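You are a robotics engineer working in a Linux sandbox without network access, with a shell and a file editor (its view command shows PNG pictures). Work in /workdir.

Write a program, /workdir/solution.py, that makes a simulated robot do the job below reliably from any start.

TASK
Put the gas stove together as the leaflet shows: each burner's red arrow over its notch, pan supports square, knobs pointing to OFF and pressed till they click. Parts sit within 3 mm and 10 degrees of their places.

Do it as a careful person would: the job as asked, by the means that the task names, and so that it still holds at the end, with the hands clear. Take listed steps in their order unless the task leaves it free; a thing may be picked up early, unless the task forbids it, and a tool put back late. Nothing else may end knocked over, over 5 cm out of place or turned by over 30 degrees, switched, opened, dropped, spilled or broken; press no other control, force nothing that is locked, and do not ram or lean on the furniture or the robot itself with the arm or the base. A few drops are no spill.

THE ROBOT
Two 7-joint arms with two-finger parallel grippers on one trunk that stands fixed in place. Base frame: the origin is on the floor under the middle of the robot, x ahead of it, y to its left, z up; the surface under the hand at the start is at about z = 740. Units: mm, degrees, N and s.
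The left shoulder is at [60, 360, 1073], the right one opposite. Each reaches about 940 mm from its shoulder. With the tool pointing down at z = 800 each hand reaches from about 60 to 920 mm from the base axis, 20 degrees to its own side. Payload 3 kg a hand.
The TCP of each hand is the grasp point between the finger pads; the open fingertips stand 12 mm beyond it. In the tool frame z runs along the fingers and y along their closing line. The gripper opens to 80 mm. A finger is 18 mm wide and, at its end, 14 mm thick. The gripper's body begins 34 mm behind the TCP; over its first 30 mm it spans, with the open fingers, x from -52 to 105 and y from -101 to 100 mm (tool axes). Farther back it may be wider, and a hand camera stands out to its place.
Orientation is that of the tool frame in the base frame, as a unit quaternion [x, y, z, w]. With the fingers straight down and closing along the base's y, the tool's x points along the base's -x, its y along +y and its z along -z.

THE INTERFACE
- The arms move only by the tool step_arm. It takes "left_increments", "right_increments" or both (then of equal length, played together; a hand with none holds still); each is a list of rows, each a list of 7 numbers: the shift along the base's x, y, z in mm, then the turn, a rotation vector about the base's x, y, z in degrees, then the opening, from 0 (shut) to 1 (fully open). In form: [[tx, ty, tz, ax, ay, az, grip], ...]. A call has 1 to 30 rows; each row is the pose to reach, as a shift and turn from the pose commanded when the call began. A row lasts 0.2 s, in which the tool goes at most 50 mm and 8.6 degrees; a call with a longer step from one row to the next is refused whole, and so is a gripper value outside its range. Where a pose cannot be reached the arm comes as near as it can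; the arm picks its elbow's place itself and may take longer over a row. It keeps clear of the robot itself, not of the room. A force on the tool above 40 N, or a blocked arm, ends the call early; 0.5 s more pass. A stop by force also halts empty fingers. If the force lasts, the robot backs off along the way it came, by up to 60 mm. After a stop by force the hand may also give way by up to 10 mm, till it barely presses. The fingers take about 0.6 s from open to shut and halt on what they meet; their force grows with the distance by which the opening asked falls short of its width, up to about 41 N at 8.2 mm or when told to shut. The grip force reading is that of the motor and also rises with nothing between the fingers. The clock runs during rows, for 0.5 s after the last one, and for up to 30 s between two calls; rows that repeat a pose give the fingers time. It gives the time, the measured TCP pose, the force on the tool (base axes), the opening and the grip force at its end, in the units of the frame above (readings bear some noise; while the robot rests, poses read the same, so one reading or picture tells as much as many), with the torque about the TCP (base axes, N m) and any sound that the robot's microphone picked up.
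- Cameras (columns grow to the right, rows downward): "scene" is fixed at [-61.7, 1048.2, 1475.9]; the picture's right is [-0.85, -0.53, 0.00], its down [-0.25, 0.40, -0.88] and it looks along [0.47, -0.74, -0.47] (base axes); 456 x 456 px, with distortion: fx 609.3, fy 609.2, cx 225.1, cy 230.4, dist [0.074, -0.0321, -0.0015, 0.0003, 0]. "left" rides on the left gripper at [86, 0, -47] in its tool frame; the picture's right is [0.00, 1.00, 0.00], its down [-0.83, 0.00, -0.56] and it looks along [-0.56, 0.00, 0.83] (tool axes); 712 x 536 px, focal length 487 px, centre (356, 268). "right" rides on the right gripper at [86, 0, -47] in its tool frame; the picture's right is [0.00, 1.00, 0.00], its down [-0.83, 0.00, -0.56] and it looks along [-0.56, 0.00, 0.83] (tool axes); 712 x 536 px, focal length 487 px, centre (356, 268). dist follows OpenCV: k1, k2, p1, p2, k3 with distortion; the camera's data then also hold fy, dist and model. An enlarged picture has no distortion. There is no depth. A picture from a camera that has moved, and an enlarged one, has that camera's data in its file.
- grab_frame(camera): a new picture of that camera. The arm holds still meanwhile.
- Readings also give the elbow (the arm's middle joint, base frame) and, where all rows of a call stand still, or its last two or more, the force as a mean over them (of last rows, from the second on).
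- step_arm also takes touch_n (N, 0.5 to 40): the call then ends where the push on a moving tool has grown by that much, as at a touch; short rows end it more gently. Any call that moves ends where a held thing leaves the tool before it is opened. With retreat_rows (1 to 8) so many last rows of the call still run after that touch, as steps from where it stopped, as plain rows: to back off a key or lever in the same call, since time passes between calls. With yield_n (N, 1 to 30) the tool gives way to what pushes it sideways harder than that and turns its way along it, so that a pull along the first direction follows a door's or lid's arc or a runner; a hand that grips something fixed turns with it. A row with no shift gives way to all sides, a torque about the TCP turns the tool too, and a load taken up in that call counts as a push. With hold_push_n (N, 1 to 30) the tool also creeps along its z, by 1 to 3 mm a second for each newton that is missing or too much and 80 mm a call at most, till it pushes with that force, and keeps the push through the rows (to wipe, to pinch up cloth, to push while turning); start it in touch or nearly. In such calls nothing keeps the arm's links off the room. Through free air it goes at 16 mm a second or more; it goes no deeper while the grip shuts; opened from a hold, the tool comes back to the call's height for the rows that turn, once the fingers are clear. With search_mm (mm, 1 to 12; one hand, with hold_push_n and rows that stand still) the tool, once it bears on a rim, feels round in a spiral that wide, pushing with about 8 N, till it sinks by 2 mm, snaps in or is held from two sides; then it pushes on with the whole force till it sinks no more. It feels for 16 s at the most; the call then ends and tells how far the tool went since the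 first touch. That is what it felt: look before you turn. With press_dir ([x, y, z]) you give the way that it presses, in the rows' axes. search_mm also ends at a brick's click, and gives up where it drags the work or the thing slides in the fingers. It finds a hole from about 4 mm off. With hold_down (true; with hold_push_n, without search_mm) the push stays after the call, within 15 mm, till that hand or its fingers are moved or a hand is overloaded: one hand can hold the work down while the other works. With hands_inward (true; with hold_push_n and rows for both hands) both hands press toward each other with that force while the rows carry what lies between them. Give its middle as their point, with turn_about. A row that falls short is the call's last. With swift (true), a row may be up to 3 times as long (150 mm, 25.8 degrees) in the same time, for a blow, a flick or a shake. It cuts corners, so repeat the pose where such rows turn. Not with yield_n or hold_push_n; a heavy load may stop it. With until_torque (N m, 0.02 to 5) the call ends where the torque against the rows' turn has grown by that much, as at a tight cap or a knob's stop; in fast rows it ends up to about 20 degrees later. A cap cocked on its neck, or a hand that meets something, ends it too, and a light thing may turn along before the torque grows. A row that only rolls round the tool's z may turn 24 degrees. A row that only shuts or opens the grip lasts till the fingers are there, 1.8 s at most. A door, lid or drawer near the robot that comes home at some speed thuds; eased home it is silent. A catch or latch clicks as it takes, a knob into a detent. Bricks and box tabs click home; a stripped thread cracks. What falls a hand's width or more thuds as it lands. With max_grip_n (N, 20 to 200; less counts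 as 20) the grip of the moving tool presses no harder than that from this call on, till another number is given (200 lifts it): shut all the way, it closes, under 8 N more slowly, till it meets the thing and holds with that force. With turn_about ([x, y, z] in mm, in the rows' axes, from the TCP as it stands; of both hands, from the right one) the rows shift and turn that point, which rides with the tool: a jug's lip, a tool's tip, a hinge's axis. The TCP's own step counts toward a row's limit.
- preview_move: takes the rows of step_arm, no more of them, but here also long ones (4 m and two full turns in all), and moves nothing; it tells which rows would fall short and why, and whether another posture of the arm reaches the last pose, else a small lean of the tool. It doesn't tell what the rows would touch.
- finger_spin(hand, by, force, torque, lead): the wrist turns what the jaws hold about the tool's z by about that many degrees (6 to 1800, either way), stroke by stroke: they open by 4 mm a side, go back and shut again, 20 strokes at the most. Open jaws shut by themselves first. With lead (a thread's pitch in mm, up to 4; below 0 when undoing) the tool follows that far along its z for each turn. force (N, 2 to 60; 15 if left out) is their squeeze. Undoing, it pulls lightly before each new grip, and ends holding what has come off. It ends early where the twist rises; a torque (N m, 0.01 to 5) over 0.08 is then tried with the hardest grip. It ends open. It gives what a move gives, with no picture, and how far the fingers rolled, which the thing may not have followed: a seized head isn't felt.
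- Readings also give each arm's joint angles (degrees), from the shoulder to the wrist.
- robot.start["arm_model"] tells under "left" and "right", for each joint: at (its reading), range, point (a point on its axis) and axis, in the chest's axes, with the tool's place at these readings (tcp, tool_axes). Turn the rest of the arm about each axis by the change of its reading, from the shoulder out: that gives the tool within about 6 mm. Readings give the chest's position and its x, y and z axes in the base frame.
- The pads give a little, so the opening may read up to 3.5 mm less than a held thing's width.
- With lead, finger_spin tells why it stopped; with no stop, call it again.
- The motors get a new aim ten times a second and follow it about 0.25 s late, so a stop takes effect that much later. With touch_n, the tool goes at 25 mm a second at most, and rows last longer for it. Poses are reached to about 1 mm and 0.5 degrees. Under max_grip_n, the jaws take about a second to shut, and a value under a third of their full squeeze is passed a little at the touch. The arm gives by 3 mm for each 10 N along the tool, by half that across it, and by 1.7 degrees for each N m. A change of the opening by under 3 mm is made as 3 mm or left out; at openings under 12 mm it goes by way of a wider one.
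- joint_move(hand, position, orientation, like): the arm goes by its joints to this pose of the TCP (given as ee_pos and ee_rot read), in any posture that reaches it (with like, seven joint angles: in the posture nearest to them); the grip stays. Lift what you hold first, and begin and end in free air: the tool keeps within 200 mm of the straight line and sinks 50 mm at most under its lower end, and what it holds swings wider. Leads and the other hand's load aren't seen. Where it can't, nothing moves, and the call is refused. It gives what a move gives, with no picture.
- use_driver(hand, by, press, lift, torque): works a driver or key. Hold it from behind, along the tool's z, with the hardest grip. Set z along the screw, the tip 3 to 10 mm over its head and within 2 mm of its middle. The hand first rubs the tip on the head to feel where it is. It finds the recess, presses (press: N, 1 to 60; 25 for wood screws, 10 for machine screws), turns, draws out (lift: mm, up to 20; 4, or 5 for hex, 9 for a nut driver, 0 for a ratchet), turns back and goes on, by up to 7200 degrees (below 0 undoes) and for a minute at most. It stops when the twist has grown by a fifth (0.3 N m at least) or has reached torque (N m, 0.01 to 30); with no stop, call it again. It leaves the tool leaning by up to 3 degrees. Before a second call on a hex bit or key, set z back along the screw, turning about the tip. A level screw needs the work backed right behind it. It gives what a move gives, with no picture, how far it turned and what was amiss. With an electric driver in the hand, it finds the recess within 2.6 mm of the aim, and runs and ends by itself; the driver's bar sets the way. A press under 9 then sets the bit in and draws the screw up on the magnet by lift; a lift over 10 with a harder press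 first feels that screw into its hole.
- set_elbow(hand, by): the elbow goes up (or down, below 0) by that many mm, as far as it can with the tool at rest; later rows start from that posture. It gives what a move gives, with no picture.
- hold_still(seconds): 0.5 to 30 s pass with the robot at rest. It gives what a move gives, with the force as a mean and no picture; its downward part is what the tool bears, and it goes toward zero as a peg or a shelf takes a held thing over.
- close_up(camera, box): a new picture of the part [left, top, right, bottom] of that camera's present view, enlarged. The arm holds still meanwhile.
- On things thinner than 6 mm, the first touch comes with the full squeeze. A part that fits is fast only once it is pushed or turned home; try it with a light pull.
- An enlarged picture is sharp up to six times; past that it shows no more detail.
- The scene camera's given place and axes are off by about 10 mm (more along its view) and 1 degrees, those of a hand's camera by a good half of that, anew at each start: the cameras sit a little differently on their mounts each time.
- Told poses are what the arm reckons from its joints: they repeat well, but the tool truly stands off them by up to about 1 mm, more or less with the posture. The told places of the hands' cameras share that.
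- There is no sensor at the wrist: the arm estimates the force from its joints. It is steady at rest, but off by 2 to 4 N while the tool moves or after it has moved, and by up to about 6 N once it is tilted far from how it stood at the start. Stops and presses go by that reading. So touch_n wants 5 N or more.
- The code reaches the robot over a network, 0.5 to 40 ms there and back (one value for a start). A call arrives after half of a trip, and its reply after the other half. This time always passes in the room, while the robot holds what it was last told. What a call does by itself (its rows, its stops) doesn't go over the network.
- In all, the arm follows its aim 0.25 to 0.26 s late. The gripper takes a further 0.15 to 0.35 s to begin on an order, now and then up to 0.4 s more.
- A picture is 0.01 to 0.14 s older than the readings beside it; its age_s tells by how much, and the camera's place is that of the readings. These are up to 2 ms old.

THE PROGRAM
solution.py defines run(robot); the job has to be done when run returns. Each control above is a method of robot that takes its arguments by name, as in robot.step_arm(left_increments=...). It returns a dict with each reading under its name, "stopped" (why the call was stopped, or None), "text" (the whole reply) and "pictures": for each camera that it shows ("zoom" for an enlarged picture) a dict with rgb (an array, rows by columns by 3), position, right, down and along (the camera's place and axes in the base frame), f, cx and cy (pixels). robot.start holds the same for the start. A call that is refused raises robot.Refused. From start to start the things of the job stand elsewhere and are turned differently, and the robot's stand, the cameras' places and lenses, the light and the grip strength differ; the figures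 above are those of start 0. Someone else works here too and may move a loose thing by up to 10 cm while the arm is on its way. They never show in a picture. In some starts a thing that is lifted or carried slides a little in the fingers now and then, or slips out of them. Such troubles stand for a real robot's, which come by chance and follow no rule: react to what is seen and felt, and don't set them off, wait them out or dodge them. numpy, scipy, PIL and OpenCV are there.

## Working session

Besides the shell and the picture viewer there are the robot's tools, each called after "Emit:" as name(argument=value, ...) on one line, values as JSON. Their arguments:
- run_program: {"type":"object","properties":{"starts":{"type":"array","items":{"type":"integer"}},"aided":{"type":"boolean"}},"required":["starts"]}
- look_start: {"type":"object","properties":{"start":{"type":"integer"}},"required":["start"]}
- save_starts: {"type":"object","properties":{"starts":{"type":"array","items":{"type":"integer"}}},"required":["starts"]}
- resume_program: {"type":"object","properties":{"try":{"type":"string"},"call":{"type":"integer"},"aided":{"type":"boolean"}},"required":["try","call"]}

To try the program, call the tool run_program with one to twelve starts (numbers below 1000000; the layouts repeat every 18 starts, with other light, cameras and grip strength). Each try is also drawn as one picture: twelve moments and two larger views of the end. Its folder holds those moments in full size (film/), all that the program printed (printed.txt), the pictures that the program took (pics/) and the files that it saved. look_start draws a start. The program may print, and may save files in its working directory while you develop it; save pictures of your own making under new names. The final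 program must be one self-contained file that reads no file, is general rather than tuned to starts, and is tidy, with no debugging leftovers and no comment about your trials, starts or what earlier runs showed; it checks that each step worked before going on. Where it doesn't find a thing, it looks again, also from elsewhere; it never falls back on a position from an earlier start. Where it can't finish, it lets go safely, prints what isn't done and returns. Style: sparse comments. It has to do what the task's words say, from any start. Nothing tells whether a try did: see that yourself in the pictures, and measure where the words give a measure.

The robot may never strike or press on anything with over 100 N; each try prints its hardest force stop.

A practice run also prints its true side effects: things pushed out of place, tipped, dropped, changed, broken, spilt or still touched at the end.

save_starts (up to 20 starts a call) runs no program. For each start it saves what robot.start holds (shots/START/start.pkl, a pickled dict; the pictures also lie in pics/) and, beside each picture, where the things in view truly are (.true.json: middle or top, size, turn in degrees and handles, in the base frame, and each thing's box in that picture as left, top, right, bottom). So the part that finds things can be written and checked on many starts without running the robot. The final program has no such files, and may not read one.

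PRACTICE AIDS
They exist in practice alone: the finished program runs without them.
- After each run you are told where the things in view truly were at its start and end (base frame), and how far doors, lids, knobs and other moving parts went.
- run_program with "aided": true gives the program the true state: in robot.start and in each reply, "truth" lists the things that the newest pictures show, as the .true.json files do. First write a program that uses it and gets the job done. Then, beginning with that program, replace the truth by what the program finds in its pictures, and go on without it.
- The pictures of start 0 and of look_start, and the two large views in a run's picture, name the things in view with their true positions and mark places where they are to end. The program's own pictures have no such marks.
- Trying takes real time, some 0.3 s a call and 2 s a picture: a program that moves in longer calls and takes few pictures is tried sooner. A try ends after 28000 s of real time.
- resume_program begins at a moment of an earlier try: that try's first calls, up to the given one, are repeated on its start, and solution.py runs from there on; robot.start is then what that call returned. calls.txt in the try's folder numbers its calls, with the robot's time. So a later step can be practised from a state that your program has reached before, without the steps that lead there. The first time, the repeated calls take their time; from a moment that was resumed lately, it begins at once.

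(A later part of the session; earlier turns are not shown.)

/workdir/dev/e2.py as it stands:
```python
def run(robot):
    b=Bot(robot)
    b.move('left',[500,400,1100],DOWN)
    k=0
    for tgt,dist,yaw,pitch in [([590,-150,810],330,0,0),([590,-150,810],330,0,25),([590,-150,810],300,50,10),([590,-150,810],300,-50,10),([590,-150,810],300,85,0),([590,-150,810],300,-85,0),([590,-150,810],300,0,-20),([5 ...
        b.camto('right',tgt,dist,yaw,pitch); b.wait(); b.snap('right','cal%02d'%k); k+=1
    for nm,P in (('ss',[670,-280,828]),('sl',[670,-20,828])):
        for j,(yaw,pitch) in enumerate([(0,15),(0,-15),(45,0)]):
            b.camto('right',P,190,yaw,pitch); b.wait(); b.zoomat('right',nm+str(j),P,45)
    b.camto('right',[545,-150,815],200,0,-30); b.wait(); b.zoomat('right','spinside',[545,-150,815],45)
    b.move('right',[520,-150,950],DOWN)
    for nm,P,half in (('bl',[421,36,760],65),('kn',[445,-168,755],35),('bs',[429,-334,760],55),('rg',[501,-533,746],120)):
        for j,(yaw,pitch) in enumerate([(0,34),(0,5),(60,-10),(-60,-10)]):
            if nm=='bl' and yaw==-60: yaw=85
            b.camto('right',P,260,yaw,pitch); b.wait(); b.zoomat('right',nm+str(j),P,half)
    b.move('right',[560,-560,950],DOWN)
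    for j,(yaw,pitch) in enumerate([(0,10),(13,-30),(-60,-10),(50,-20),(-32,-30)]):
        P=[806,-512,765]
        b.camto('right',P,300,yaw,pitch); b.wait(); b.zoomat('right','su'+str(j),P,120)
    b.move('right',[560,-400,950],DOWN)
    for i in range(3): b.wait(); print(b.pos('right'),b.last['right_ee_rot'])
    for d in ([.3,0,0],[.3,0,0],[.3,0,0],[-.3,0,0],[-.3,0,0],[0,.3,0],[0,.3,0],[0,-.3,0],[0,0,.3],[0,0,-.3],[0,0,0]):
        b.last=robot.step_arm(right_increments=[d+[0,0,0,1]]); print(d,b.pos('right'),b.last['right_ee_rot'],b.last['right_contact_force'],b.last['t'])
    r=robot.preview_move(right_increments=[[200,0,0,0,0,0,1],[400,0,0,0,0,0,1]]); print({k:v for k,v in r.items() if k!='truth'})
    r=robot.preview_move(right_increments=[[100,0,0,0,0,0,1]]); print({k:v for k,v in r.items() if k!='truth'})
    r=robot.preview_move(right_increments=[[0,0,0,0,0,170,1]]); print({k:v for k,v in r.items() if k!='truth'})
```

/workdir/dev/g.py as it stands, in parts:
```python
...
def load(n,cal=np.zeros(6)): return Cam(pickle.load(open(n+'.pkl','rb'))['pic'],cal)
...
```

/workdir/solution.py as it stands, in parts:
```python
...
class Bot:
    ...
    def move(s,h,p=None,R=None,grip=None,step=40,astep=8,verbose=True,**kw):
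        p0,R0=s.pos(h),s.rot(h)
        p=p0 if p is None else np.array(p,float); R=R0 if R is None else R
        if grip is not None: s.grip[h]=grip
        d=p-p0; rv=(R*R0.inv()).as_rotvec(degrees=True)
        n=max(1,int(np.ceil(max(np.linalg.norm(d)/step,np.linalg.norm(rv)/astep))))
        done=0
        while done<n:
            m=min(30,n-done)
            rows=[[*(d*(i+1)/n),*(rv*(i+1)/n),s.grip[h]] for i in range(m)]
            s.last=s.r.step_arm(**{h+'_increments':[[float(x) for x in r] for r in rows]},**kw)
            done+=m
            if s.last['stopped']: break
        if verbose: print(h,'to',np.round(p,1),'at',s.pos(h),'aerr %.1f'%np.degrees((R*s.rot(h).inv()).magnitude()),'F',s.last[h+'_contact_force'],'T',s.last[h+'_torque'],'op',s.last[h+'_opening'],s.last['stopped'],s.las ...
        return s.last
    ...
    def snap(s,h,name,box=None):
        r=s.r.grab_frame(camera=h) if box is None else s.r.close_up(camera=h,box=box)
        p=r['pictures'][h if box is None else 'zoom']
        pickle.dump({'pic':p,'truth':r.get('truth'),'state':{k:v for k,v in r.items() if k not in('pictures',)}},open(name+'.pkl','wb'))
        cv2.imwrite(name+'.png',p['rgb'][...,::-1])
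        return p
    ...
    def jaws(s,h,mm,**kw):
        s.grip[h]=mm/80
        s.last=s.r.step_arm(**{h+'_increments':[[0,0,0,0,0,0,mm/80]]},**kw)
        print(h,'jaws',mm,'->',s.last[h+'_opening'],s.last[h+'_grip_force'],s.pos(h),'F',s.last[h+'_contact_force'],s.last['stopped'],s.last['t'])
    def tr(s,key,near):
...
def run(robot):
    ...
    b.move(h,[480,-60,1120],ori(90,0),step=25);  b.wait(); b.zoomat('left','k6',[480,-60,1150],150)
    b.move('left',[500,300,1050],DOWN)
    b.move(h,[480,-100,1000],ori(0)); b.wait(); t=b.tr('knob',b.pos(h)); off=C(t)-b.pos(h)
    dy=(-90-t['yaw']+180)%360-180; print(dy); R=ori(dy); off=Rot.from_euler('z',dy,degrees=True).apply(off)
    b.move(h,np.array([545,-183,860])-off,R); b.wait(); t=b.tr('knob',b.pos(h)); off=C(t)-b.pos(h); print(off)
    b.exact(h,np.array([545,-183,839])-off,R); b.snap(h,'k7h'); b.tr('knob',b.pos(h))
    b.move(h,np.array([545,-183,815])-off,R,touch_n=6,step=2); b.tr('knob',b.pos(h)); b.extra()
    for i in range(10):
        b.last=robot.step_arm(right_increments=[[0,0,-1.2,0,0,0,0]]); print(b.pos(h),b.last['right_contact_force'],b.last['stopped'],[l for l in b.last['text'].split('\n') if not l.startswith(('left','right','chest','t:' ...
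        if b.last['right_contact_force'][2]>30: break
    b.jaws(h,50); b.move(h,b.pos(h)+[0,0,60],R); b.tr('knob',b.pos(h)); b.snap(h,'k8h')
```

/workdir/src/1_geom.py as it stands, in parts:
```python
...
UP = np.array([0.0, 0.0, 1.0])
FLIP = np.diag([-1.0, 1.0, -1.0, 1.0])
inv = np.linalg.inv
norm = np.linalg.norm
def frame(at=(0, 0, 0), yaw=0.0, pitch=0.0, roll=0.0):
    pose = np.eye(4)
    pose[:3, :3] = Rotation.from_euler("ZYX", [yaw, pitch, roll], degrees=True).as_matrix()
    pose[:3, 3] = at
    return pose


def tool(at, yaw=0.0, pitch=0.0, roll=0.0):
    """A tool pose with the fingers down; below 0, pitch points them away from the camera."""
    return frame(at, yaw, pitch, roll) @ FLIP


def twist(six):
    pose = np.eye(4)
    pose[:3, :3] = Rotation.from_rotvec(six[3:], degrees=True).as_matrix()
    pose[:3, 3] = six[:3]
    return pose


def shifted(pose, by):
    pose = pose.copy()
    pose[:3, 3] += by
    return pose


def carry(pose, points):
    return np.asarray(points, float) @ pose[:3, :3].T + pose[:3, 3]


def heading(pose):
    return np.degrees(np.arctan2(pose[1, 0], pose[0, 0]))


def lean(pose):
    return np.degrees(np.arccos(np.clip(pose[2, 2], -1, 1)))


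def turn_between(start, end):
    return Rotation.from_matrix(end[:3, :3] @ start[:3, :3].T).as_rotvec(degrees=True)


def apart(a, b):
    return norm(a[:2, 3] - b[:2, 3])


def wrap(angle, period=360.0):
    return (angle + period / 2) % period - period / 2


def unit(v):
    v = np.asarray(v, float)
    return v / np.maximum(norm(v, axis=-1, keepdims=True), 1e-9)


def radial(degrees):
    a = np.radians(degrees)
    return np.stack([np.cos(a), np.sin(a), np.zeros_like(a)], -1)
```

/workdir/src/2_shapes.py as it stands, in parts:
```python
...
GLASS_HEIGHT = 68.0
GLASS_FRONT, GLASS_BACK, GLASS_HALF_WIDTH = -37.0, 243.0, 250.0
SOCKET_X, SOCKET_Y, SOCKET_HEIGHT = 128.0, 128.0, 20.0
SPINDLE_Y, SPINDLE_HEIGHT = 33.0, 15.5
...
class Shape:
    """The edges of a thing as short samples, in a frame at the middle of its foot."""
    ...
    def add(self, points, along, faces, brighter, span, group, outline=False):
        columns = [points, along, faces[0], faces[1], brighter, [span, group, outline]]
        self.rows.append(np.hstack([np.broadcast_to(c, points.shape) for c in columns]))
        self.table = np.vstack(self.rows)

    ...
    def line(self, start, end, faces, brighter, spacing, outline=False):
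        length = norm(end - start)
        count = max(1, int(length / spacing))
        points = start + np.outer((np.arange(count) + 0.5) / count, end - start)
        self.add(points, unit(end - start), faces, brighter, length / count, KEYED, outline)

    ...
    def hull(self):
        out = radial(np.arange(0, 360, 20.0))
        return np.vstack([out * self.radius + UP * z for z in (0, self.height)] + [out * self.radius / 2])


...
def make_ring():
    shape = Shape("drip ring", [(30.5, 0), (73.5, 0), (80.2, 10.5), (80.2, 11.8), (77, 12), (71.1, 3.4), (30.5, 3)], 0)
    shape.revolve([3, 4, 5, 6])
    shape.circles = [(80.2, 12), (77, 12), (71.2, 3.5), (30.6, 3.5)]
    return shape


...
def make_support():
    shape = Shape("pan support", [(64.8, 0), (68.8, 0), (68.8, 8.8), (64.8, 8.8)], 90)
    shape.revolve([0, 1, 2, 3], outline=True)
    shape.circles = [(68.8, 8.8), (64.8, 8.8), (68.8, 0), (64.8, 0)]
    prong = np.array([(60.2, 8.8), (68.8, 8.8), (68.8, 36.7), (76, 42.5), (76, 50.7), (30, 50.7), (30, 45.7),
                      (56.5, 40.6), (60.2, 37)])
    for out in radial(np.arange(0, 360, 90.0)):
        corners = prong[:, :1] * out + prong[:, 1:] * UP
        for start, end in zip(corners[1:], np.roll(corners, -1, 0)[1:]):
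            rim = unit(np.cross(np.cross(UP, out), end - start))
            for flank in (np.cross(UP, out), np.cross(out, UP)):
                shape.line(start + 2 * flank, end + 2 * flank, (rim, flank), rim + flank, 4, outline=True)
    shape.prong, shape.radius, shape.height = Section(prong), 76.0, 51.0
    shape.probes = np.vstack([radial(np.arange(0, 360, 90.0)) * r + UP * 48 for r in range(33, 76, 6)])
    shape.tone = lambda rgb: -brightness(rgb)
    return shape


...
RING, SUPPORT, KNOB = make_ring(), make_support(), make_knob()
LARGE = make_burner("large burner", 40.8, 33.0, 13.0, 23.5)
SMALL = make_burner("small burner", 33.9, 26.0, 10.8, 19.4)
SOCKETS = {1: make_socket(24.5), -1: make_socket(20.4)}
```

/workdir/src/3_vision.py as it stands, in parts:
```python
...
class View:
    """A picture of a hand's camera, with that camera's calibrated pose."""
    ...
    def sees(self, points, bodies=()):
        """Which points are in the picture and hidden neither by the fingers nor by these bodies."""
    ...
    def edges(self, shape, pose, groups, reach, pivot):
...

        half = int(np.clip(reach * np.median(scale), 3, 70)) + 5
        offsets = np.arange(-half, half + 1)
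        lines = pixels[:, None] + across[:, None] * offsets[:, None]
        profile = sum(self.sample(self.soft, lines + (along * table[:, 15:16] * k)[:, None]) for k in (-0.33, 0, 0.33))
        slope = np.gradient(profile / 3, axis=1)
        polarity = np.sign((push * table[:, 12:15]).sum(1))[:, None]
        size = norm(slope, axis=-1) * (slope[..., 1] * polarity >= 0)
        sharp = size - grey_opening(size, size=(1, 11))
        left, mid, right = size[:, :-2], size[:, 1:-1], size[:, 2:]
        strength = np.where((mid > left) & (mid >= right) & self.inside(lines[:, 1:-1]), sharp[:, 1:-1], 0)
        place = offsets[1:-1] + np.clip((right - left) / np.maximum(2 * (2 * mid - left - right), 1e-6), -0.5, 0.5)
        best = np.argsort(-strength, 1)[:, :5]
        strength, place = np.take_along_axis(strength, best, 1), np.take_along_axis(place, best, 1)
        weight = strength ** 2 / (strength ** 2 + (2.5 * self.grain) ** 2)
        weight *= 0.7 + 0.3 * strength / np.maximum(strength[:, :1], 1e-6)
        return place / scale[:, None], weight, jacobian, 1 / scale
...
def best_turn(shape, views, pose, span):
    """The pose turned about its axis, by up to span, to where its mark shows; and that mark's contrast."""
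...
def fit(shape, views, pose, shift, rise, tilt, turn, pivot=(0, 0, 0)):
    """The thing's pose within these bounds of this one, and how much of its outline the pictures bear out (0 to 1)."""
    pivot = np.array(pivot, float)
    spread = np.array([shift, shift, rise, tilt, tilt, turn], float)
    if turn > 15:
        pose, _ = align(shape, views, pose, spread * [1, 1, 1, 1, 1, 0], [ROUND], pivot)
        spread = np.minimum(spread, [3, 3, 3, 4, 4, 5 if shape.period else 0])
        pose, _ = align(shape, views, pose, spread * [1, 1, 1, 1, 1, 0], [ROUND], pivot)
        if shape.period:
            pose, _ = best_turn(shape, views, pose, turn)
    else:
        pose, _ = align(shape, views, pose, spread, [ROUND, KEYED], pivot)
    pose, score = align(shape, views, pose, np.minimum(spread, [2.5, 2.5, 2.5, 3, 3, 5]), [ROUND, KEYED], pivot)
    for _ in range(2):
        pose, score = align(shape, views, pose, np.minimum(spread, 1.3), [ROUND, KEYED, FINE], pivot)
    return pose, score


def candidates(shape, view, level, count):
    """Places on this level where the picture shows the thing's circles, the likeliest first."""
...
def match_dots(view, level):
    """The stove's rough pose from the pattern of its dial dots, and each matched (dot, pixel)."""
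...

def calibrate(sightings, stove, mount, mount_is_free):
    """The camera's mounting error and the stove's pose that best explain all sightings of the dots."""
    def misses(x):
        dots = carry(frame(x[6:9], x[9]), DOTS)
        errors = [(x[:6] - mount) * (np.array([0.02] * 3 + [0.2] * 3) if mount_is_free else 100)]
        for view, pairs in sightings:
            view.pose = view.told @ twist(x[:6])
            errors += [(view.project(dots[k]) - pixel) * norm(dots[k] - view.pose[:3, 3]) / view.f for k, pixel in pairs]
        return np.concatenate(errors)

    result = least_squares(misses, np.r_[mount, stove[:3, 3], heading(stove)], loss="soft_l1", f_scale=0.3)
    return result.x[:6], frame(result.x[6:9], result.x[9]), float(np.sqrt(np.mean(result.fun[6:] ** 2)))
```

```bash
cd /workdir && cat > src/4_arm.py <<'E'
# ---------------------------------------------------------------- the arms

LENS = np.array([86.0, 0.0, -47.0])
GAZE = unit([-0.56, 0.0, 0.83])
FAST, LADEN, GENTLE = (45.0, 7.0), (30.0, 5.0), (8.0, 2.0)


class Trouble(Exception):
    """A step did not go as planned."""


def eased(steps):
    """Shares of the way, row by row, for a move of so many full steps with a soft start and end."""
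    rows = np.arange(int(np.ceil(steps)) + 2) + 0.5
    speeds = np.minimum(np.minimum(rows, rows[::-1]) / 2, 1)
    return np.cumsum(speeds) / speeds.sum()


def dot(a, b):
    return (a * b).sum(-1)


class Arm:
    def __init__(self, robot, side):
        self.robot, self.side, self.sign = robot, side, 1 if side == "left" else -1
        self.reading, self.asked = robot.start, 80.0
        self.shoulder = np.add(robot.start["chest position"], robot.start["arm_model"][side]["point"][0])
        self.rest = tool(self.shoulder + [400, self.sign * 230, 0], self.sign * 30)
        self.mount, self.stove, self.sockets = np.zeros(6), None, {}
        self.heard = ""

    @property
    def pose(self):
        pose = frame(self.reading[self.side + "_ee_pos"])
        pose[:3, :3] = Rotation.from_quat(self.reading[self.side + "_ee_rot"]).as_matrix()
        return pose

    @property
    def opening(self):
        return self.reading[self.side + "_opening"]

    def bearing(self, points):
        out = points - self.shoulder
        return np.degrees(np.arctan2(out[..., 1], out[..., 0]))

    def wrist_turn(self, poses):
        """The tool's yaw at the middle of the wrist's range, and how far these poses are turned from that."""
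        yaw = np.degrees(np.arctan2(-poses[..., 1, 0] - poses[..., 0, 1], poses[..., 1, 1] - poses[..., 0, 0]))
        middle = self.bearing(poses[..., :3, 3]) - 45 * self.sign
        return middle, wrap(yaw - middle)

    def strain(self, poses):
        """How awkward these tool poses are for the arm: 0 at ease, infinite out of reach."""
        axis = poses[..., :3, 2]
        hub = poses[..., :3, 3] - 207 * axis - self.shoulder
        outward = unit(hub - axis * dot(hub, axis)[..., None])
        wrist = hub - 88 * outward
        span = norm(wrist, axis=-1)
        dip = (np.arccos(np.clip((span ** 2 + 393 ** 2 - 327 ** 2) / (2 * 393 * span), -1, 1)) + np.radians(12)
               - np.arcsin(wrist[..., 2] / span))[..., None]
        forearm = unit(wrist * [1, 1, 0]) * np.cos(dip) - UP * np.sin(dip)
        bend = np.degrees(np.arctan2(dot(forearm, outward), dot(forearm, axis)))
        turn = np.abs(self.wrist_turn(poses)[1])
        excess = np.maximum([(span - 660) / 28, (330 - span) / 25, (18 - bend) / 7, (turn - 115) / 20], 0)
        return np.where(excess.max(0) < 2, (excess ** 2).sum(0), np.inf)

    def path(self, start, goal, shares):
        """Poses on the straight way from start to goal, turning the way round that the wrist can."""
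        yaws = [sum(self.wrist_turn(pose)) for pose in (start, goal)]
        tilts = [turn_between(np.eye(4), frame(yaw=-yaw) @ pose @ FLIP) for yaw, pose in zip(yaws, (start, goal))]
        first, last = (np.r_[pose[:3, 3], tilt, yaw] for pose, tilt, yaw in zip((start, goal), tilts, yaws))
        points = first + np.outer(shares, last - first)
        return np.array([frame(p[:3], p[6]) @ twist(np.r_[0, 0, 0, p[3:6]]) @ FLIP for p in points])

    def rows(self, origin, poses):
        return [[*map(float, pose[:3, 3] - origin[:3, 3]), *map(float, turn_between(origin, pose)), self.asked / 80]
                for pose in poses]

    def step(self, rows, **options):
        self.reading = self.robot.step_arm(**{self.side + "_increments": rows}, **options)
        self.heard += "".join(line for line in self.reading["text"].splitlines() if line.startswith("heard"))
        return self.reading["stopped"]

    def go(self, goal, pace, **options):
        """Goes straight to the goal; returns why it was stopped, if it was."""
        start = origin = self.pose
        turn = 4 * norm(turn_between(*self.path(start, goal, [0, 0.25])))
        steps = max(norm(goal[:3, 3] - start[:3, 3]) / pace[0], turn / pace[1], 0.1)
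        legs = int(np.ceil(steps / 24))
        for leg in range(legs):
            poses = self.path(start, goal, (leg + eased(steps / legs)) / legs)
            stopped = self.step(self.rows(origin, poses), **options)
            if stopped:
                return stopped
            origin = poses[-1]
        return None

    def miss(self, goal):
        return norm(goal[:3, 3] - self.pose[:3, 3]) + norm(turn_between(self.pose, goal))

    def move(self, goal, pace=FAST):
        for _ in range(2):
            stopped = self.go(goal, pace)
            if stopped:
                raise Trouble(f"the {self.side} arm {stopped}")
            if self.miss(goal) < 8:
                return
        raise Trouble(f"the {self.side} arm fell short")

    def settle(self, goal, point=(0, 0, 0)):
        """Moves to the goal and trims the pose until this point of the tool is over its place."""
        for _ in range(4):
            self.move(goal, GENTLE)
            if norm((carry(goal, point) - carry(self.pose, point))[:2]) < 0.6 and self.miss(goal) < 2:
                return

    def feel(self, goal, force=7.0, step=2.5):
        """Moves slowly until it touches; returns how far short of the goal's height it stays."""
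        stopped = self.go(goal, (step, 1.0), touch_n=force)
        if stopped and "as was asked" not in stopped:
            raise Trouble(f"the {self.side} arm {stopped}")
        return self.pose[2, 3] - goal[2, 3]

    def jaws(self, opening):
        if opening != self.asked:
            self.asked = float(opening)
            self.step(self.rows(self.pose, [self.pose]))

    def reaches(self, goals):
        poses, start = [], self.pose
        for goal in goals:
            poses += list(self.path(start, goal, [0.25, 0.5, 0.75, 1] if self.miss_between(start, goal) else [1]))
            start = goal
        try:
            reply = self.robot.preview_move(**{self.side + "_increments": self.rows(self.pose, poses)})
        except self.robot.Refused:
            return True
        return "fall short" not in reply["text"]

    @staticmethod
    def miss_between(start, goal):
        return norm(turn_between(start, goal)) > 10

    def look(self):
        self.reading = self.robot.hold_still(seconds=0.5)
        picture = self.robot.grab_frame(camera=self.side)["pictures"][self.side]
        return View(picture, self.mount, self.pose, self.opening)


E
cat > src/5_room.py <<'E'
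# ---------------------------------------------------------------- room for the hand

def outline(x0, x1, y0, y1, z):
    corners = np.array([[x0, y0, z], [x1, y0, z], [x1, y1, z], [x0, y1, z]], float)
    return np.vstack([np.linspace(a, b, int(norm(b - a) / 9) + 1, endpoint=False)
                      for a, b in zip(corners, np.roll(corners, -1, 0))])


def hand_points(opening):
    """Points round the fingers (but for their last 5 mm), the body, the camera and the wrist, in the tool frame."""
    finger = np.vstack([outline(-9, 9, 0, 14, 7), outline(-10, 10, 0, 17, -10), outline(-11, 11, 0, 26, -26)])
    finger[:, 1] += opening / 2
    wrist = [radial(np.arange(0, 360, 20.0)) * r + UP * z for r, z in ((52, -105), (65, -160), (75, -230))]
    return np.vstack([finger, finger * [1, -1, 1], outline(-24, 24, -101, 101, -34), outline(-33, 33, -103, 103, -55),
                      outline(-52, -24, -18, 18, -36), outline(24, 105, -18, 18, -34), *wrist])


def beyond(*sides):
    """The signed distance from a convex body, given that from each of its sides."""
    sides = np.stack(sides)
    return norm(np.maximum(sides, 0), axis=0) + np.minimum(sides.max(0), 0)


def clearance(stove, bodies, poses, points):
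    """For each tool pose, the least distance of these points from table, stove, leaflet and the bodies."""
    world = points @ np.swapaxes(poses[..., :3, :3], -1, -2) + poses[..., None, :3, 3]
    x, y, z = np.moveaxis(carry(inv(stove), world), -1, 0)
    gap = np.minimum(z + GLASS_HEIGHT, beyond(np.maximum(GLASS_FRONT - x, x - GLASS_BACK), abs(y) - GLASS_HALF_WIDTH, z))
    gap = np.minimum(gap, beyond(GLASS_BACK + 45 + 0.3 * z - x, abs(y) - GLASS_HALF_WIDTH - 25, z - 205))
    for shape, pose in bodies:
        x, y, z = np.moveaxis(carry(inv(pose), world), -1, 0)
        gap = np.minimum(gap, beyond(np.hypot(x, y) - shape.radius, np.maximum(z - shape.height, -z)))
    return gap.min(-1)


def crowding(gap):
    return np.where(gap > 3, (np.maximum(16 - gap, 0) / 7) ** 2, np.inf)


class Handling:
    """How a kind of part is taken and set down; grasps are tool poses in the part's frame."""

    def __init__(self, grasps, costs, opening, widths, release, seat, entry, turns=(0,), holds=None):
        self.grasps, self.costs = np.array(grasps), np.array(costs, float)
        self.holds = self.grasps if holds is None else np.array(holds)
        self.opening, self.widths, self.release = opening, widths, release
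        self.seat, self.entry = seat, entry
        self.turns = np.array([frame(yaw=turn) for turn in turns])


def ring_handling():
    """Pinched by its slanting rim, a ring hangs level from a hand that is rolled by the rim's slant."""
    ways = [(yaw, side) for yaw in range(0, 360, 15) for side in (1, -1)]
    return Handling([frame(yaw=yaw) @ tool([0, side * 75.5, 16.2]) for yaw, side in ways], np.zeros(len(ways)),
                    opening=24, widths=(0.7, 10), release=11, seat=frame(), entry=20, turns=range(0, 360, 15),
                    holds=[frame(yaw=yaw) @ tool([0, side * 80.3, 15.1], roll=-35 * side) for yaw, side in ways])


def round_handling(offsets, height, pitches, **rest):
    ways = [(yaw, offset, pitch) for yaw in range(0, 360, 10) for offset in offsets for pitch in pitches]
    return Handling([frame(yaw=yaw) @ tool([0, offset, height], pitch=pitch) for yaw, offset, pitch in ways],
                    [2 * (pitch / max(pitches)) ** 2 for _, _, pitch in ways], **rest)


def support_handling():
    ways = [(yaw, pitch) for yaw in range(0, 360, 90) for pitch in range(-42, 10, 6)]
    return Handling([frame(yaw=yaw) @ tool([-45, 0, 48], pitch=pitch) for yaw, pitch in ways],
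                    [((pitch + 12) / 20) ** 2 for _, pitch in ways], opening=28, widths=(1.5, 7), release=22,
                    seat=frame([0, 0, 3.2]), entry=6, turns=range(0, 360, 90))


BURNER_SEAT = frame([0, 0, 6.6], yaw=180)
HANDLING = {
    RING: ring_handling(),
    LARGE: round_handling((-26.5, 26.5), 25.5, (-8, 0, 8), opening=39, widths=(27, 34), release=36,
                          seat=BURNER_SEAT, entry=13.5),
    SMALL: round_handling((0,), 26.5, range(-16, 25, 8), opening=80, widths=(63, 70), release=78,
                          seat=BURNER_SEAT, entry=13.5),
    SUPPORT: support_handling(),
    KNOB: round_handling((0,), 22.5, range(-24, 25, 8), opening=50, widths=(27, 34), release=44,
                         seat=frame([0, 0, 3]), entry=12.5),
}


E
cat > src/6_job.py <<'E'
# ---------------------------------------------------------------- the job

STEPS = [(RING, 1), (RING, -1), (LARGE, 1), (SMALL, -1), (SUPPORT, 1), (SUPPORT, -1), (KNOB, 1), (KNOB, -1)]
TABLE_HEIGHT = 740.0
PROOF = {RING: (0.42, None), SUPPORT: (0.38, 0.45), LARGE: (0.45, 0.12), SMALL: (0.45, 0.12), KNOB: (0.5, 0.7)}


class Thing:
    def __init__(self, shape, pose):
        self.shape, self.pose, self.place = shape, pose, None


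def recognise(shape, views, pose, shift, rise, tilt):
    """The pose of a part of this shape near this one, or None."""
    pose, score = fit(shape, views, pose, shift, rise, tilt, 180)
    least_score, least_contrast = PROOF[shape]
    if score < least_score or max(view.sees(carry(pose, shape.hull())).mean() for view in views) < 0.35:
        return None
    if shape.period and best_turn(shape, views, pose, 5)[1] < least_contrast:
        return None
    return pose


class Job:
    def __init__(self, robot):
        self.robot = robot
        self.arms = {1: Arm(robot, "left"), -1: Arm(robot, "right")}
        self.stove, self.things, self.done = None, [], set()

    # ---- getting about

    def bodies(self, apart_from=None):
        """The things that stand in the way, but for those round the middle of this pose."""
        bodies = [(thing.shape, thing.pose) for thing in self.things]
        bodies += [(SOCKETS[side], self.stove @ frame([SOCKET_X, side * SOCKET_Y, 0])) for side in (1, -1)]
        bodies += [(SPINDLE, self.stove @ frame([0, side * SPINDLE_Y, 0])) for side in (1, -1)]
        return [(shape, pose) for shape, pose in bodies if apart_from is None or apart(pose, apart_from) > 12]

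    def gap(self, poses, points, apart_from=None):
        if self.stove is None:
            return np.full(len(poses), 99.0)
        return clearance(self.stove, self.bodies(apart_from), poses, points)

    def effort(self, arm, poses, opening, apart_from=None):
        cost = arm.strain(poses)
        within = np.isfinite(cost)
        if within.any():
            cost[within] += crowding(self.gap(poses[within], hand_points(opening), apart_from))
        return cost

    def travel(self, arm, goal, load=None):
        """Goes to the goal with the other arm out of the way, rising no more than the things between demand."""
        other = self.arms[-arm.sign]
        if other.miss(other.rest) > 30:
            self.cross(other, other.rest)
        self.cross(arm, goal, load)

    def cross(self, arm, goal, load=None):
        start, pace = arm.pose, FAST if load is None else LADEN
        points = hand_points(arm.opening) if load is None else np.vstack([hand_points(arm.opening), load])
        for floor in np.arange(min(start[2, 3], goal[2, 3]), 1200, 15):
            first, last = (shifted(pose, UP * max(floor - pose[2, 3], 0)) for pose in (start, goal))
            if self.gap(arm.path(first, last, np.linspace(0, 1, 40)), points).min() > (25 if load is None else 14):
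                break
        for pose in (first, last, goal):
            if arm.miss(pose) > 4:
                arm.move(pose, pace)

    def look_at(self, arm, point, distance, turn=0.0, pitch=25.0):
        """A picture of the point from about this side and pitch."""
        ways = [(t, p, d) for t in range(-60, 61, 20) for p in range(-25, 36, 5) for d in (1, 1.3, 1.7)]
        poses = np.array([tool(point, arm.bearing(point) + turn + t, p) @ frame(-LENS - GAZE * distance * d)
                          for t, p, d in ways])
        costs = self.effort(arm, poses, 110) + [(t / 30) ** 2 + ((p - pitch) / 15) ** 2 + 10 * (d - 1) for t, p, d in ways]
        if not np.isfinite(costs.min()):
            raise Trouble(f"the {arm.side} camera can't be brought there")
        self.travel(arm, poses[costs.argmin()])
        return arm.look()

    # ---- finding things

    def find_stove(self, arm):
        level = TABLE_HEIGHT + GLASS_HEIGHT
        spots = [(x, y) for x in (600, 450, 720) for y in (-150, 100, -400, 330)]
        for pitch in (15, -5):
            for x, y in spots:
                found = match_dots(self.look_at(arm, np.array([x, y, level]), 380, pitch=pitch), level)
                if found:
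                    self.stove = found[0]
                    return
        raise Trouble("the stove was not found")

    def calibrate(self, arm):
        """Finds the camera's mounting error, and the stove and its sockets as this arm reckons them."""
        sightings, stove = [], self.stove
        outlooks = [(0, 0, 320, 0, 20), (0, 0, 170, 55, 15), (0, 0, 170, -55, 15), (0, 0, 170, 0, -20),
                    (10, 0, 160, 0, 30), (0, -70, 220, 25, 5), (0, 70, 220, -25, 5), (40, 0, 240, 0, 0),
                    (0, 0, 200, 80, 0), (0, 0, 200, -80, 0)]
        for x, y, distance, turn, pitch in outlooks:
            view = self.look_at(arm, carry(stove, [x, y, 0]), distance, turn, pitch)
            found = match_dots(view, stove[2, 3])
            if found:
                sightings.append((view, found[1]))
            if len(sightings) >= 6:
                arm.mount, arm.stove, error = calibrate(sightings, stove, np.zeros(6))
                if error < 0.5:
                    break
        if arm.stove is None:
            raise Trouble(f"the {arm.side} camera could not make out the stove's dials")
        self.stove = arm.stove
        for side in (1, -1):
            socket = arm.stove @ frame([SOCKET_X, side * SOCKET_Y, 0])
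            if side == arm.sign or side == 1:
                seen, score = fit(SOCKETS[side], [self.look_at(arm, socket[:3, 3], 170)], socket, 2.5, 0.3, 0.01, 0)
                if score > 0.45 and apart(seen, socket) < 3:
                    socket = seen
            arm.sockets[side] = socket

    def on_table(self, pose):
        x, y, _ = carry(inv(self.stove), pose[:3, 3])
        return x < GLASS_FRONT or abs(y) > GLASS_HALF_WIDTH

    def note(self, view, shapes):
        """Enters the loose parts of these shapes that the picture shows on the table."""
        for shape in shapes:
            for guess in candidates(shape, view, self.stove[2, 3] - GLASS_HEIGHT, 4):
                guess = guess @ frame(yaw=heading(self.stove))
                pose = recognise(shape, [view], guess, 5, 1, 0.1) if self.on_table(guess) else None
                if pose is not None and not any(t.shape is shape and apart(t.pose, pose) < shape.radius for t in self.things):
                    self.things.append(Thing(shape, pose))

    def missing(self):
        wanted = [shape for shape, _ in STEPS]
        return [shape for shape in HANDLING if sum(t.shape is shape for t in self.things) < wanted.count(shape)]

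    def survey(self, near=None):
        """Looks over the table, first round this pose, until all parts are accounted for."""
        spots = [(-110, -150), (-30, -440), (230, -430), (-110, 150), (-30, 440), (230, 430)]
        points = [carry(self.stove, [x, y, -GLASS_HEIGHT]) for x, y in spots]
        if near is not None:
            points = [near[:3, 3]] + sorted(points, key=lambda point: norm(point - near[:3, 3]))
        for distance, turn, pitch in ((400, 0, 20), (300, 40, 30)):
            for point in points:
                if self.missing():
                    arm = self.arms[1 if point[1] > self.stove[1, 3] else -1]
                    self.note(self.look_at(arm, point, distance, turn, pitch), self.missing())

    # ---- one part

    def seat(self, arm, shape, side):
        base = arm.stove @ frame([0, side * SPINDLE_Y, 0]) if shape is KNOB else arm.sockets[side]
        return base @ HANDLING[shape].seat

    def plans(self, thing, side):
        """Ways to bring the thing to its seat, as (cost, arm, grasp, hold, goal), the easiest first."""
        how, plans = HANDLING[thing.shape], []
        for arm in self.arms.values():
            seat, picks = self.seat(arm, thing.shape, side), thing.pose @ how.grasps
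            costs = how.costs + self.effort(arm, picks, how.opening, thing.pose)
            for i in np.flatnonzero(np.isfinite(costs)):
                goals = seat @ how.turns
                ends = shifted_all(goals @ how.holds[i], UP * 5)
                swing = abs(sum(arm.wrist_turn(ends)) - sum(arm.wrist_turn(picks[i])))
                total = costs[i] + self.effort(arm, ends, how.release, seat) + swing / 150
                if np.isfinite(total.min()):
                    plans.append((total.min(), arm, how.grasps[i], how.holds[i], goals[total.argmin()]))
        return sorted(plans, key=lambda plan: plan[0])

    def choose(self, shape, side):
        options = []
        for thing in self.things:
            if thing.shape is shape and thing.place is None:
                far = apart(thing.pose, self.seat(self.arms[side], shape, side)) / 50
                options += [(cost + far, thing, *rest) for cost, *rest in self.plans(thing, side)]
        for _, thing, arm, grasp, hold, goal in sorted(options, key=lambda option: option[0])[:12]:
            pick, end = thing.pose @ grasp, goal @ hold
            if arm.reaches([shifted(pick, UP * 100), pick, shifted(thing.pose @ hold, UP * 110), shifted(end, UP * 40), end]):
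                return thing, arm, grasp, hold, goal
        raise Trouble(f"no way to bring a {shape.name} to its place")

    def approach(self, arm, thing, grasp):
        """Brings the open hand over the thing; False if that no longer lies as it was planned for."""
        planned, views = thing.pose, []
        arm.jaws(HANDLING[thing.shape].opening)
        self.travel(arm, planned @ grasp @ frame([0, 0, -90]))
        views.append(arm.look())
        pose = recognise(thing.shape, views, planned, 8, 1, 0.1)
        if pose is not None:
            thing.pose = pose = nearest_turn(thing.shape, pose, planned)
            if apart(pose, planned) > 6 or abs(wrap(heading(pose) - heading(planned))) > 8:
                return False
            arm.move(shifted(pose @ grasp, UP * 26), LADEN)
            views.append(arm.look())
            closer, score = fit(thing.shape, views[1:], pose, 2.5, 0.5, 0.1, 4 if thing.shape.period else 0)
            if score > 0.42 and apart(closer, pose) < 3:
                thing.pose = closer
                return True
        self.things.remove(thing)
        self.survey(planned)
        return False

    def take(self, arm, thing, grasp, hold):
        how, pick = HANDLING[thing.shape], thing.pose @ grasp
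        arm.settle(shifted(pick, UP * 19))
        if arm.feel(pick) > 2.5:
            raise Trouble(f"the fingers met something above the {thing.shape.name}")
        arm.jaws(0)
        if not how.widths[0] < arm.opening < how.widths[1]:
            raise Trouble(f"the fingers did not close on the {thing.shape.name}")
        self.things.remove(thing)
        arm.move(shifted(thing.pose @ hold, UP * (90 if thing.shape is RING else 45)), (12.0, 4.0))

    def in_hand(self, arm, shape, grip, bounds):
        """The held part's pose in the tool frame, from a new picture."""
        view = arm.look()
        pose, score = fit(shape, [view], arm.pose @ grip, *bounds, pivot=inv(grip)[:3, 3])
        return (inv(arm.pose) @ pose if score > 0.4 else grip), score

    def set_down(self, arm, shape, grip, goal):
        how = HANDLING[shape]
        self.travel(arm, shifted(goal @ inv(grip), UP * (how.entry + 12)), carry(grip, shape.hull()))
        for bounds in ((3, 3, 8, 8), (1.5, 1.5, 3, 3), (1.5, 1.5, 3, 3)):
            before, (grip, _) = grip, self.in_hand(arm, shape, grip, bounds)
            arm.settle(shifted(goal @ inv(grip), UP * (how.entry + 8)), grip[:3, 3])
            if norm(grip[:3, 3] - before[:3, 3]) < 1 and norm(turn_between(before, grip)) < 1.5:
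                break
        end = goal @ inv(grip)
        arm.settle(shifted(end, UP * (how.entry + 3)), grip[:3, 3])
        tips = carry(end, [[x, y * (how.release / 2 + 14), 12] for x in (-9, 9) for y in (-1, 1)])
        end = shifted(end, UP * max(arm.stove[2, 3] + 1 - tips[:, 2].min(), 0))
        short = arm.feel(end)
        if shape in (LARGE, SMALL):
            for turn in (3.5, -3.5, 7, -7, 11, -11):
                if short < 3:
                    break
                turned = goal @ frame(yaw=turn) @ inv(grip)
                arm.move(shifted(turned, UP * (short + 2)), GENTLE)
                short = arm.feel(turned)
        arm.jaws(how.release)
        thing = Thing(shape, goal)
        self.things.append(thing)
        self.withdraw(arm)
        return thing

    def withdraw(self, arm):
        rolled = abs(arm.pose[2, 1]) > 0.25
        if rolled:
            arm.move(arm.pose @ frame([0, 0, -22]), GENTLE)
        arm.move(shifted(arm.pose, UP * 55), (15.0, 2.0))

    def inspect(self, arm, thing, side):
        """Whether the thing sits in its place; its pose is brought up to date."""
        seat = self.seat(arm, thing.shape, side)
        middle = carry(seat, UP * thing.shape.height / 2)
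        views = [self.look_at(arm, middle, 100 + 1.7 * thing.shape.radius, turn, pitch) for turn, pitch in ((0, 25), (0, -5))]
        pose = recognise(thing.shape, views, thing.pose, 5, 5, 6)
        if pose is None:
            self.things.remove(thing)
            return False
        thing.pose = pose
        turn = abs(wrap(heading(pose) - heading(seat), thing.shape.period)) if thing.shape.period else 0
        return apart(pose, seat) < 2.2 and abs(pose[2, 3] - seat[2, 3]) < 2.5 and lean(pose) < 3.5 and turn < 6

    def press(self, arm, thing):
        """Presses the knob with the shut fingertips until it clicks."""
        top = carry(thing.pose, UP * (KNOB.height + 12))
        poses = np.array([tool(top, yaw) for yaw in range(0, 360, 15)])
        costs = self.effort(arm, poses, 0, thing.pose) + abs(sum(arm.wrist_turn(poses)) - sum(arm.wrist_turn(arm.pose))) / 90
        pose = poses[costs.argmin()]
        arm.jaws(0)
        self.travel(arm, shifted(pose, UP * 8))
        arm.heard = ""
        arm.feel(shifted(pose, UP * -4), step=1.5)
        touch = arm.pose
        for _ in range(14):
            if arm.heard or arm.reading[arm.side + "_contact_force"][2] > 34 or arm.step([[0, 0, -1.2, 0, 0, 0, 0]]):
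                break
        clicked = bool(arm.heard)
        arm.move(shifted(touch, UP * 45), (15.0, 2.0))
        return clicked

    def fit_part(self, shape, side):
        if shape in self.missing():
            self.survey()
        thing, arm, grasp, hold, goal = self.choose(shape, side)
        if not self.approach(arm, thing, grasp):
            return
        self.take(arm, thing, grasp, hold)
        thing = self.set_down(arm, shape, inv(hold), goal)
        if self.inspect(arm, thing, side) and (shape is not KNOB or self.press(arm, thing)):
            thing.place = side
            self.done.add((shape, side))

    def let_go(self):
        for arm in self.arms.values():
            if arm.miss(arm.rest) > 30:
                arm.jaws(min(arm.opening + 12, 80))
                arm.go(shifted(arm.pose, UP * 70), LADEN)

    def work(self):
        self.find_stove(self.arms[-1])
        self.calibrate(self.arms[1])
        self.calibrate(self.arms[-1])
        self.survey()
        for step in STEPS:
            for _ in range(5):
                try:
                    self.fit_part(*step)
                except Trouble as trouble:
                    print(f"{step[0].name}: {trouble}")
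                    self.let_go()
                if step in self.done:
                    break
            else:
                raise Trouble(f"gave up on a {step[0].name}")


def run(robot):
    job = Job(robot)
    try:
        job.work()
    except Trouble as trouble:
        print(trouble)
    for arm in job.arms.values():
        job.cross(arm, arm.rest)
E
python3 - <<'E'
p='/workdir/src/1_geom.py'; s=open(p).read()
s=s.replace("    pose[:3, 3] += by\n","    pose[..., :3, 3] += by\n"); open(p,'w').write(s)
p='/workdir/src/6_job.py'; s=open(p).read()
s=s.replace('shifted_all','shifted')
s=s.replace('''class Job:''','''def nearest_turn(shape, pose, like):
    """Of the poses that look the same as this one, the one that is turned most like the other."""
    turn = wrap(heading(like) - heading(pose))
    return pose @ frame(yaw=turn - wrap(turn, shape.period) if shape.period else turn)


class Job:''')
open(p,'w').write(s)
p='/workdir/src/2_shapes.py'; s=open(p).read()
s=s.replace("SOCKETS = {","SPINDLE = Shape(\"spindle\", [(0, 0), (3, 0), (3, SPINDLE_HEIGHT), (0, SPINDLE_HEIGHT)], 0)\nSOCKETS = {"); open(p,'w').write(s)
p='/workdir/src/3_vision.py'; s=open(p).read()
s=s.replace("def calibrate(sightings, stove, mount, mount_is_free):","def calibrate(sightings, stove, mount):").replace("(np.array([0.02] * 3 + [0.2] * 3) if mount_is_free else 100)","np.array([0.02] * 3 + [0.2] * 3)"); open(p,'w').write(s)
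E
cat > dev/hook.py <<'E'


# ======== development hook ========
import pickle as _pk, time as _tm, traceback as _tb
np.set_printoptions(precision=1, suppress=True, linewidth=200)
_LOG = {'views': [], 'fits': []}
_S = {'depth': 0, 't': 0.0, 'n': 0, 'truth': None, 'pic': None, 'quiet': 0}
def _d(v):
    if isinstance(v, np.ndarray) and v.shape == (4, 4):
        if v[2, 2] < -0.3:
            y, p, r = Rotation.from_matrix((v @ FLIP)[:3, :3]).as_euler('ZYX', degrees=True)
            return '<%.1f %.1f %.1f y%.0f p%.0f r%.0f>' % (*v[:3, 3], y, p, r)
        return '[%.1f %.1f %.1f y%.1f l%.1f]' % (*v[:3, 3], heading(v), lean(v))
    if isinstance(v, Shape): return v.name
    if isinstance(v, Thing): return v.shape.name + _d(v.pose)
    if isinstance(v, Arm): return v.side
    if isinstance(v, View): return 'V%s' % getattr(v, 'id', '')
    if isinstance(v, (tuple, list)): return '(' + ' '.join(_d(x) for x in v) + ')'
    if isinstance(v, (float, np.floating)): return '%.2f' % v
    if isinstance(v, np.ndarray) and v.size > 8: return '..'
    return str(v)
def _p(*a): print('%4.0f %3d' % (_S['t'], _S['n']), ' ' * _S['depth'], *a)
def _trace(cls, name, pre=True, post=True):
    f = getattr(cls, name)
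    def g(self, *a, **k):
        if pre: _p(name, *[_d(x) for x in a])
        _S['depth'] += 1
        try: r = f(self, *a, **k)
        finally: _S['depth'] -= 1
        if post and r is not None: _p(name, '->', _d(r))
        return r
    setattr(cls, name, g)
for _n in TRACE: _trace(Job, _n, post=_n not in QUIET)
_look = Arm.look
def _look2(self):
    v = _look(self); v.id = _S['n']; v.truth = _S['truth']
    _LOG['views'].append(dict(id=v.id, side=self.side, mount=self.mount, tool=v.tool, opening=v.opening, pic=_S['pic'], truth=v.truth))
    return v
Arm.look = _look2
_KEY = {'drip ring': ('ring', 0), 'pan support': ('support', 0), 'large burner': ('large', -90), 'small burner': ('small', -90), 'knob': ('knob', 90)}
_fit = fit
def fit(shape, views, pose, *a, **k):
    r = _fit(shape, views, pose, *a, **k)
    _LOG['fits'].append(dict(shape=shape.name, views=[v.id for v in views], start=pose, a=a, k=k, pose=r[0], score=r[1]))
    e = ''
    if views[-1].truth and shape.name in _KEY:
        key, off = _KEY[shape.name]; c = carry(r[0], UP * shape.height / 2)
        T = [t for t in views[-1].truth if key in t['name']]
        if T:
            t = min(T, key=lambda t: norm(c - t['centre']))
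            e = 'err %s y%.0f tl%d' % (c - t['centre'], wrap(heading(r[0]) - t['yaw'] - off, shape.period) if shape.period else 0, t['tilt'])
    if not _S['quiet'] or r[1] > 0.36: _p('fit', shape.name, _d(views), _d(r[0]), '%.2f' % r[1], 'c%.2f' % best_turn(shape, views, r[0], 5)[1] if shape.period else '', e)
    return r
_note = Job.note
def _note2(self, *a, **k):
    _S['quiet'] = 1
    try: return _note(self, *a, **k)
    finally: _S['quiet'] = 0
Job.note = _note2
_cal = calibrate
def calibrate(*a):
    r = _cal(*a); _p('cal', np.round(r[0], 2).tolist(), _d(r[1]), '%.2f' % r[2], len(a[0])); return r
_feel = Arm.feel
def _feel2(self, goal, *a, **k):
    r = _feel(self, goal, *a, **k); _p('feel short %.1f' % r, 'lat', (self.pose - goal)[:2, 3], 'F', self.reading[self.side + '_contact_force'], 'touch' if self.reading['stopped'] else '', 'q', np.round(self.reading[self.side + '_joint angles']).astype(int).tolist()); return r
Arm.feel = _feel2
class _Spy:
    def __init__(self, robot): self._r = robot; self.start = robot.start; self.Refused = robot.Refused
    def __getattr__(self, name):
        f = getattr(self._r, name)
        def g(**k):
            _S['n'] += 1
            try: r = f(**k)
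            except self._r.Refused as e:
                _p('REFUSED', name, str(e)[:200]); raise
            if 't' in r: _S['t'] = r['t']
            if name == 'grab_frame':
                _S['truth'] = r.get('truth'); _S['pic'] = {a: b for a, b in r['pictures'][k['camera']].items() if a != 'rgb'}
            if name == 'preview_move' and 'every row' not in r['text']: _p('preview', r['text'][:260].replace('\n', ' '))
            if r.get('stopped') and 'as was asked' not in r['stopped']: _p('STOP', r['stopped'][:200])
            if 'heard' in r['text']: _p([l for l in r['text'].splitlines() if 'heard' in l], r.get('left_contact_force'), r.get('right_contact_force'))
            if name == 'step_arm':
                side = 'left' if 'left_increments' in k else 'right'; rows = k[side + '_increments']
                if len(rows) == 1 and not any(rows[0][:6]) and rows[0][6] == 0: _p('shut', r[side + '_opening'], r[side + '_grip_force'])
                q = r[side + '_joint angles']
                if abs(q[4]) > 80 or q[5] < 4: _p('WRIST', side, q)
            return r
        return g
_run = run
def run(robot):
    t0 = _tm.time()
    try: _run(_Spy(robot))
    except Exception: _p(_tb.format_exc())
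    _p('END real %.0fs' % (_tm.time() - t0))
    _pk.dump(_LOG, open('log.pkl', 'wb'))
E
cat > dev/build.sh <<'E'
#!/bin/bash
cd /workdir
cat src/[1-9]_*.py > solution.py
if [ "$1" != final ]; then cat dev/trace.py dev/hook.py >> solution.py; fi
python3 -c "import ast;ast.parse(open('solution.py').read())" && wc -l solution.py
E
cat > dev/trace.py <<'E'


TRACE = ['calibrate', 'survey', 'fit_part', 'choose', 'approach', 'take', 'set_down', 'inspect', 'press', 'let_go']
QUIET = ['set_down']
E
chmod +x dev/build.sh; dev/build.sh
cat > dev/t4.py <<'E'
from lib import *
# the planner on the true layouts
class R: pass
KEY={RING:('ring',0),SUPPORT:('support',0),LARGE:('large',-90),SMALL:('small',-90),KNOB:('knob',90)}
def mk(s):
    r=R(); r.start=pickle.load(open('../shots/%d/start.pkl'%s,'rb')); job=Job(r); T={}
    for f in glob.glob('../shots/%d/pics/*.true.json'%s):
        for t in json.load(open(f))['things']: T[(t['name'],tuple(t['centre']))]=t
    st=[t for t in T.values() if t['name']=='gas stove'][0]; job.stove=frame([st['centre'][0]-107,st['centre'][1],808])
    for a in job.arms.values():
        a.stove=job.stove; a.sockets={k:job.stove@frame([128,k*128,0]) for k in(1,-1)}; a.reaches=lambda g:True
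    for sh,(k,off) in KEY.items():
        for t in T.values():
            if k in t['name']: job.things.append(Thing(sh,frame([*t['centre'][:2],740],t['yaw']+off)))
    return job
def ypr(v): return '%.0f/%.0f'%tuple(Rotation.from_matrix((v@FLIP)[:3,:3]).as_euler('ZYX',degrees=True)[:2])
if __name__=='__main__':
  for s in range(18):
    job=mk(s); out=[]; t0=time.time()
    for sh,side in STEPS:
        try: th,arm,g,h,goal=job.choose(sh,side)
        except Trouble as e: out.append('FAIL '+sh.name); continue
        c=job.plans(th,side)[0][0]
        out.append('%s%s %.1f %s>%s'%(sh.name.split()[-1][0],arm.side[0].upper(),c,ypr(th.pose@g),ypr(goal@h))); th.pose=goal; th.place=side
    print(s,'%.0fs'%(time.time()-t0),' | '.join(out))
E
cd dev && python3 t4.py
```

```text
1125 solution.py
0 1s rL 4.3 -27/0>-30/0 | rR 4.3 16/0>15/0 | bR 0.6 15/0>100/0 | bR 0.4 1/8>-10/8 | sL 0.1 -22/-12>-0/-12 | sR 0.1 13/-12>-0/-12 | kL 2.2 0/0>-150/0 | FAIL knob
1 2s rL 4.4 -37/0>-30/0 | rR 4.3 -11/0>-15/0 | bL 0.6 19/0>-60/0 | bR 2.9 -25/8>180/8 | sL 0.3 -40/-12>-0/-12 | sR 0.2 34/-12>-0/-12 | kL 1.1 -2/0>-60/0 | kL 1.4 12/-8>-100/-8
2 2s rR 4.4 46/0>30/0 | rR 4.3 -27/0>-30/0 | bR 0.5 -2/0>70/0 | bR 0.5 4/8>40/8 | sL 0.1 -21/-12>0/-12 | sR 2.5 -1/-30>90/-30 | kL 0.1 -14/0>0/0 | kR 1.4 84/-8>30/-8
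3 1s rL 4.3 3/0>-0/0 | rR 4.3 -31/0>-30/0 | bL 0.7 -21/0>50/0 | bR 0.9 -3/8>100/8 | sL 0.1 -14/-12>-0/-12 | sR 0.4 47/-12>90/-12 | kR 2.7 -17/-8>80/-8 | kL 2.5 2/-16>-80/-16
4 1s rL 4.3 2/0>-0/0 | rR 4.3 -14/0>-15/0 | bR 0.2 15/0>50/0 | bR 3.0 31/0>-50/0 | sL 0.1 -77/-12>-90/-12 | sR 0.0 -0/-12>-0/-12 | kL 1.2 -18/8>-150/8 | kR 4.0 -3/0>40/0
5 2s rL 4.5 -56/0>-30/0 | rR 4.3 -3/0>-0/0 | bR 0.3 -2/0>-40/0 | bR 2.2 -3/8>80/8 | sL 0.2 -113/-12>-90/-12 | sR 0.2 58/-12>90/-12 | kR 1.4 11/8>160/8 | kL 5.0 -5/-8>-150/-8
6 2s rL 4.5 -48/0>-15/0 | rR 4.3 -6/0>-0/0 | bR 0.2 3/0>-30/0 | bR 1.3 1/8>160/8 | sL 0.2 -120/-12>-90/-12 | sR 0.0 87/-12>90/-12 | kR 1.3 5/0>170/0 | kR 1.1 -8/8>120/8
7 2s rR 4.5 48/0>30/0 | rR 4.3 -30/0>-30/0 | bR 0.3 -1/0>50/0 | bR 0.6 34/8>-20/8 | sL 0.2 -123/-12>-90/-12 | sR 1.5 21/-24>90/-24 | kR 1.1 -13/8>80/8 | kR 2.3 9/0>100/0
8 2s rL 4.4 -40/0>-30/0 | rR 4.6 30/0>30/0 | bL 0.1 -29/0>-40/0 | FAIL small burner | sL 0.1 -17/-12>0/-12 | sR 0.1 82/-12>90/-12 | kL 1.8 3/0>-160/0 | kL 1.0 156/0>-60/0
9 1s rL 4.3 -4/0>-0/0 | rR 4.3 -34/0>-30/0 | bL 1.1 22/0>-120/0 | bR 0.9 31/8>130/8 | sL 0.2 -31/-12>-0/-12 | sR 2.3 24/-30>90/-30 | kL 1.3 6/8>-150/8 | kL 3.0 17/-16>-100/-16
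10 2s rL 4.6 -59/0>-30/-0 | rR 4.3 32/0>30/0 | bR 0.9 -153/0>70/0 | bR 0.7 -3/8>50/8 | sL 0.1 -104/-12>-90/-12 | sR 0.1 101/-12>90/-12 | kL 0.0 3/0>0/0 | kL 3.0 -6/-16>30/-16
11 2s rL 4.3 -33/0>-30/0 | rR 4.3 -20/0>-15/0 | bR 0.2 26/0>50/0 | FAIL small burner | sL 0.2 -27/-12>-0/-12 | sR 0.2 26/-12>0/-12 | kL 0.3 -31/0>20/0 | kL 1.3 -27/-8>30/-8
12 1s rR 4.3 37/0>30/0 | rR 4.3 -29/0>-30/0 | bR 0.2 -1/0>-30/0 | bR 0.5 -0/8>40/8 | sL 0.3 -128/-12>-90/-12 | sR 0.1 -14/-12>-0/-12 | kL 1.1 -3/-16>10/-16 | kL 2.8 -5/-24>-40/-24
13 2s rL 4.3 -19/0>-15/0 | rR 4.3 -37/0>-30/0 | bR 1.1 16/0>180/0 | bR 1.4 -18/8>160/8 | sL 0.1 -9/-12>0/-12 | sR 3.7 35/-30>90/-30 | kL 1.4 14/-16>-20/-16 | kL 1.2 22/-8>-90/-8
14 1s rL 4.8 -73/0>-30/0 | rR 4.3 35/0>30/0 | bR 0.4 126/0>180/0 | bR 0.9 -2/8>50/8 | sL 0.1 -81/-12>-90/-12 | sR 0.1 75/-12>90/-12 | kL 0.1 -18/0>0/0 | kL 0.4 4/0>-60/0
15 2s rR 4.5 55/0>30/0 | rR 4.3 -6/0>-0/0 | bR 0.6 20/0>110/0 | bR 2.2 -22/8>160/8 | sL 0.3 -130/-12>-90/-12 | sR 0.3 42/-12>-0/-12 | kR 0.6 8/8>60/8 | kR 1.3 -19/8>130/8
16 1s rR 4.3 36/0>30/0 | rR 4.3 21/0>15/0 | bR 1.1 -12/0>150/0 | bR 1.0 -12/8>-70/8 | sL 0.3 -128/-12>-90/-12 | sR 0.3 36/-12>-0/-12 | kL 1.2 -20/0>170/0 | FAIL knob
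17 1s rL 4.5 -50/0>-30/0 | rR 4.3 12/0>15/0 | bL 1.5 -13/0>170/0 | bR 0.5 2/8>-30/8 | sL 0.2 -115/-12>-90/-12 | sR 0.1 71/-12>90/-12 | kL 1.3 -4/0>170/0 | kL 9.0 -173/24>-10/24
```

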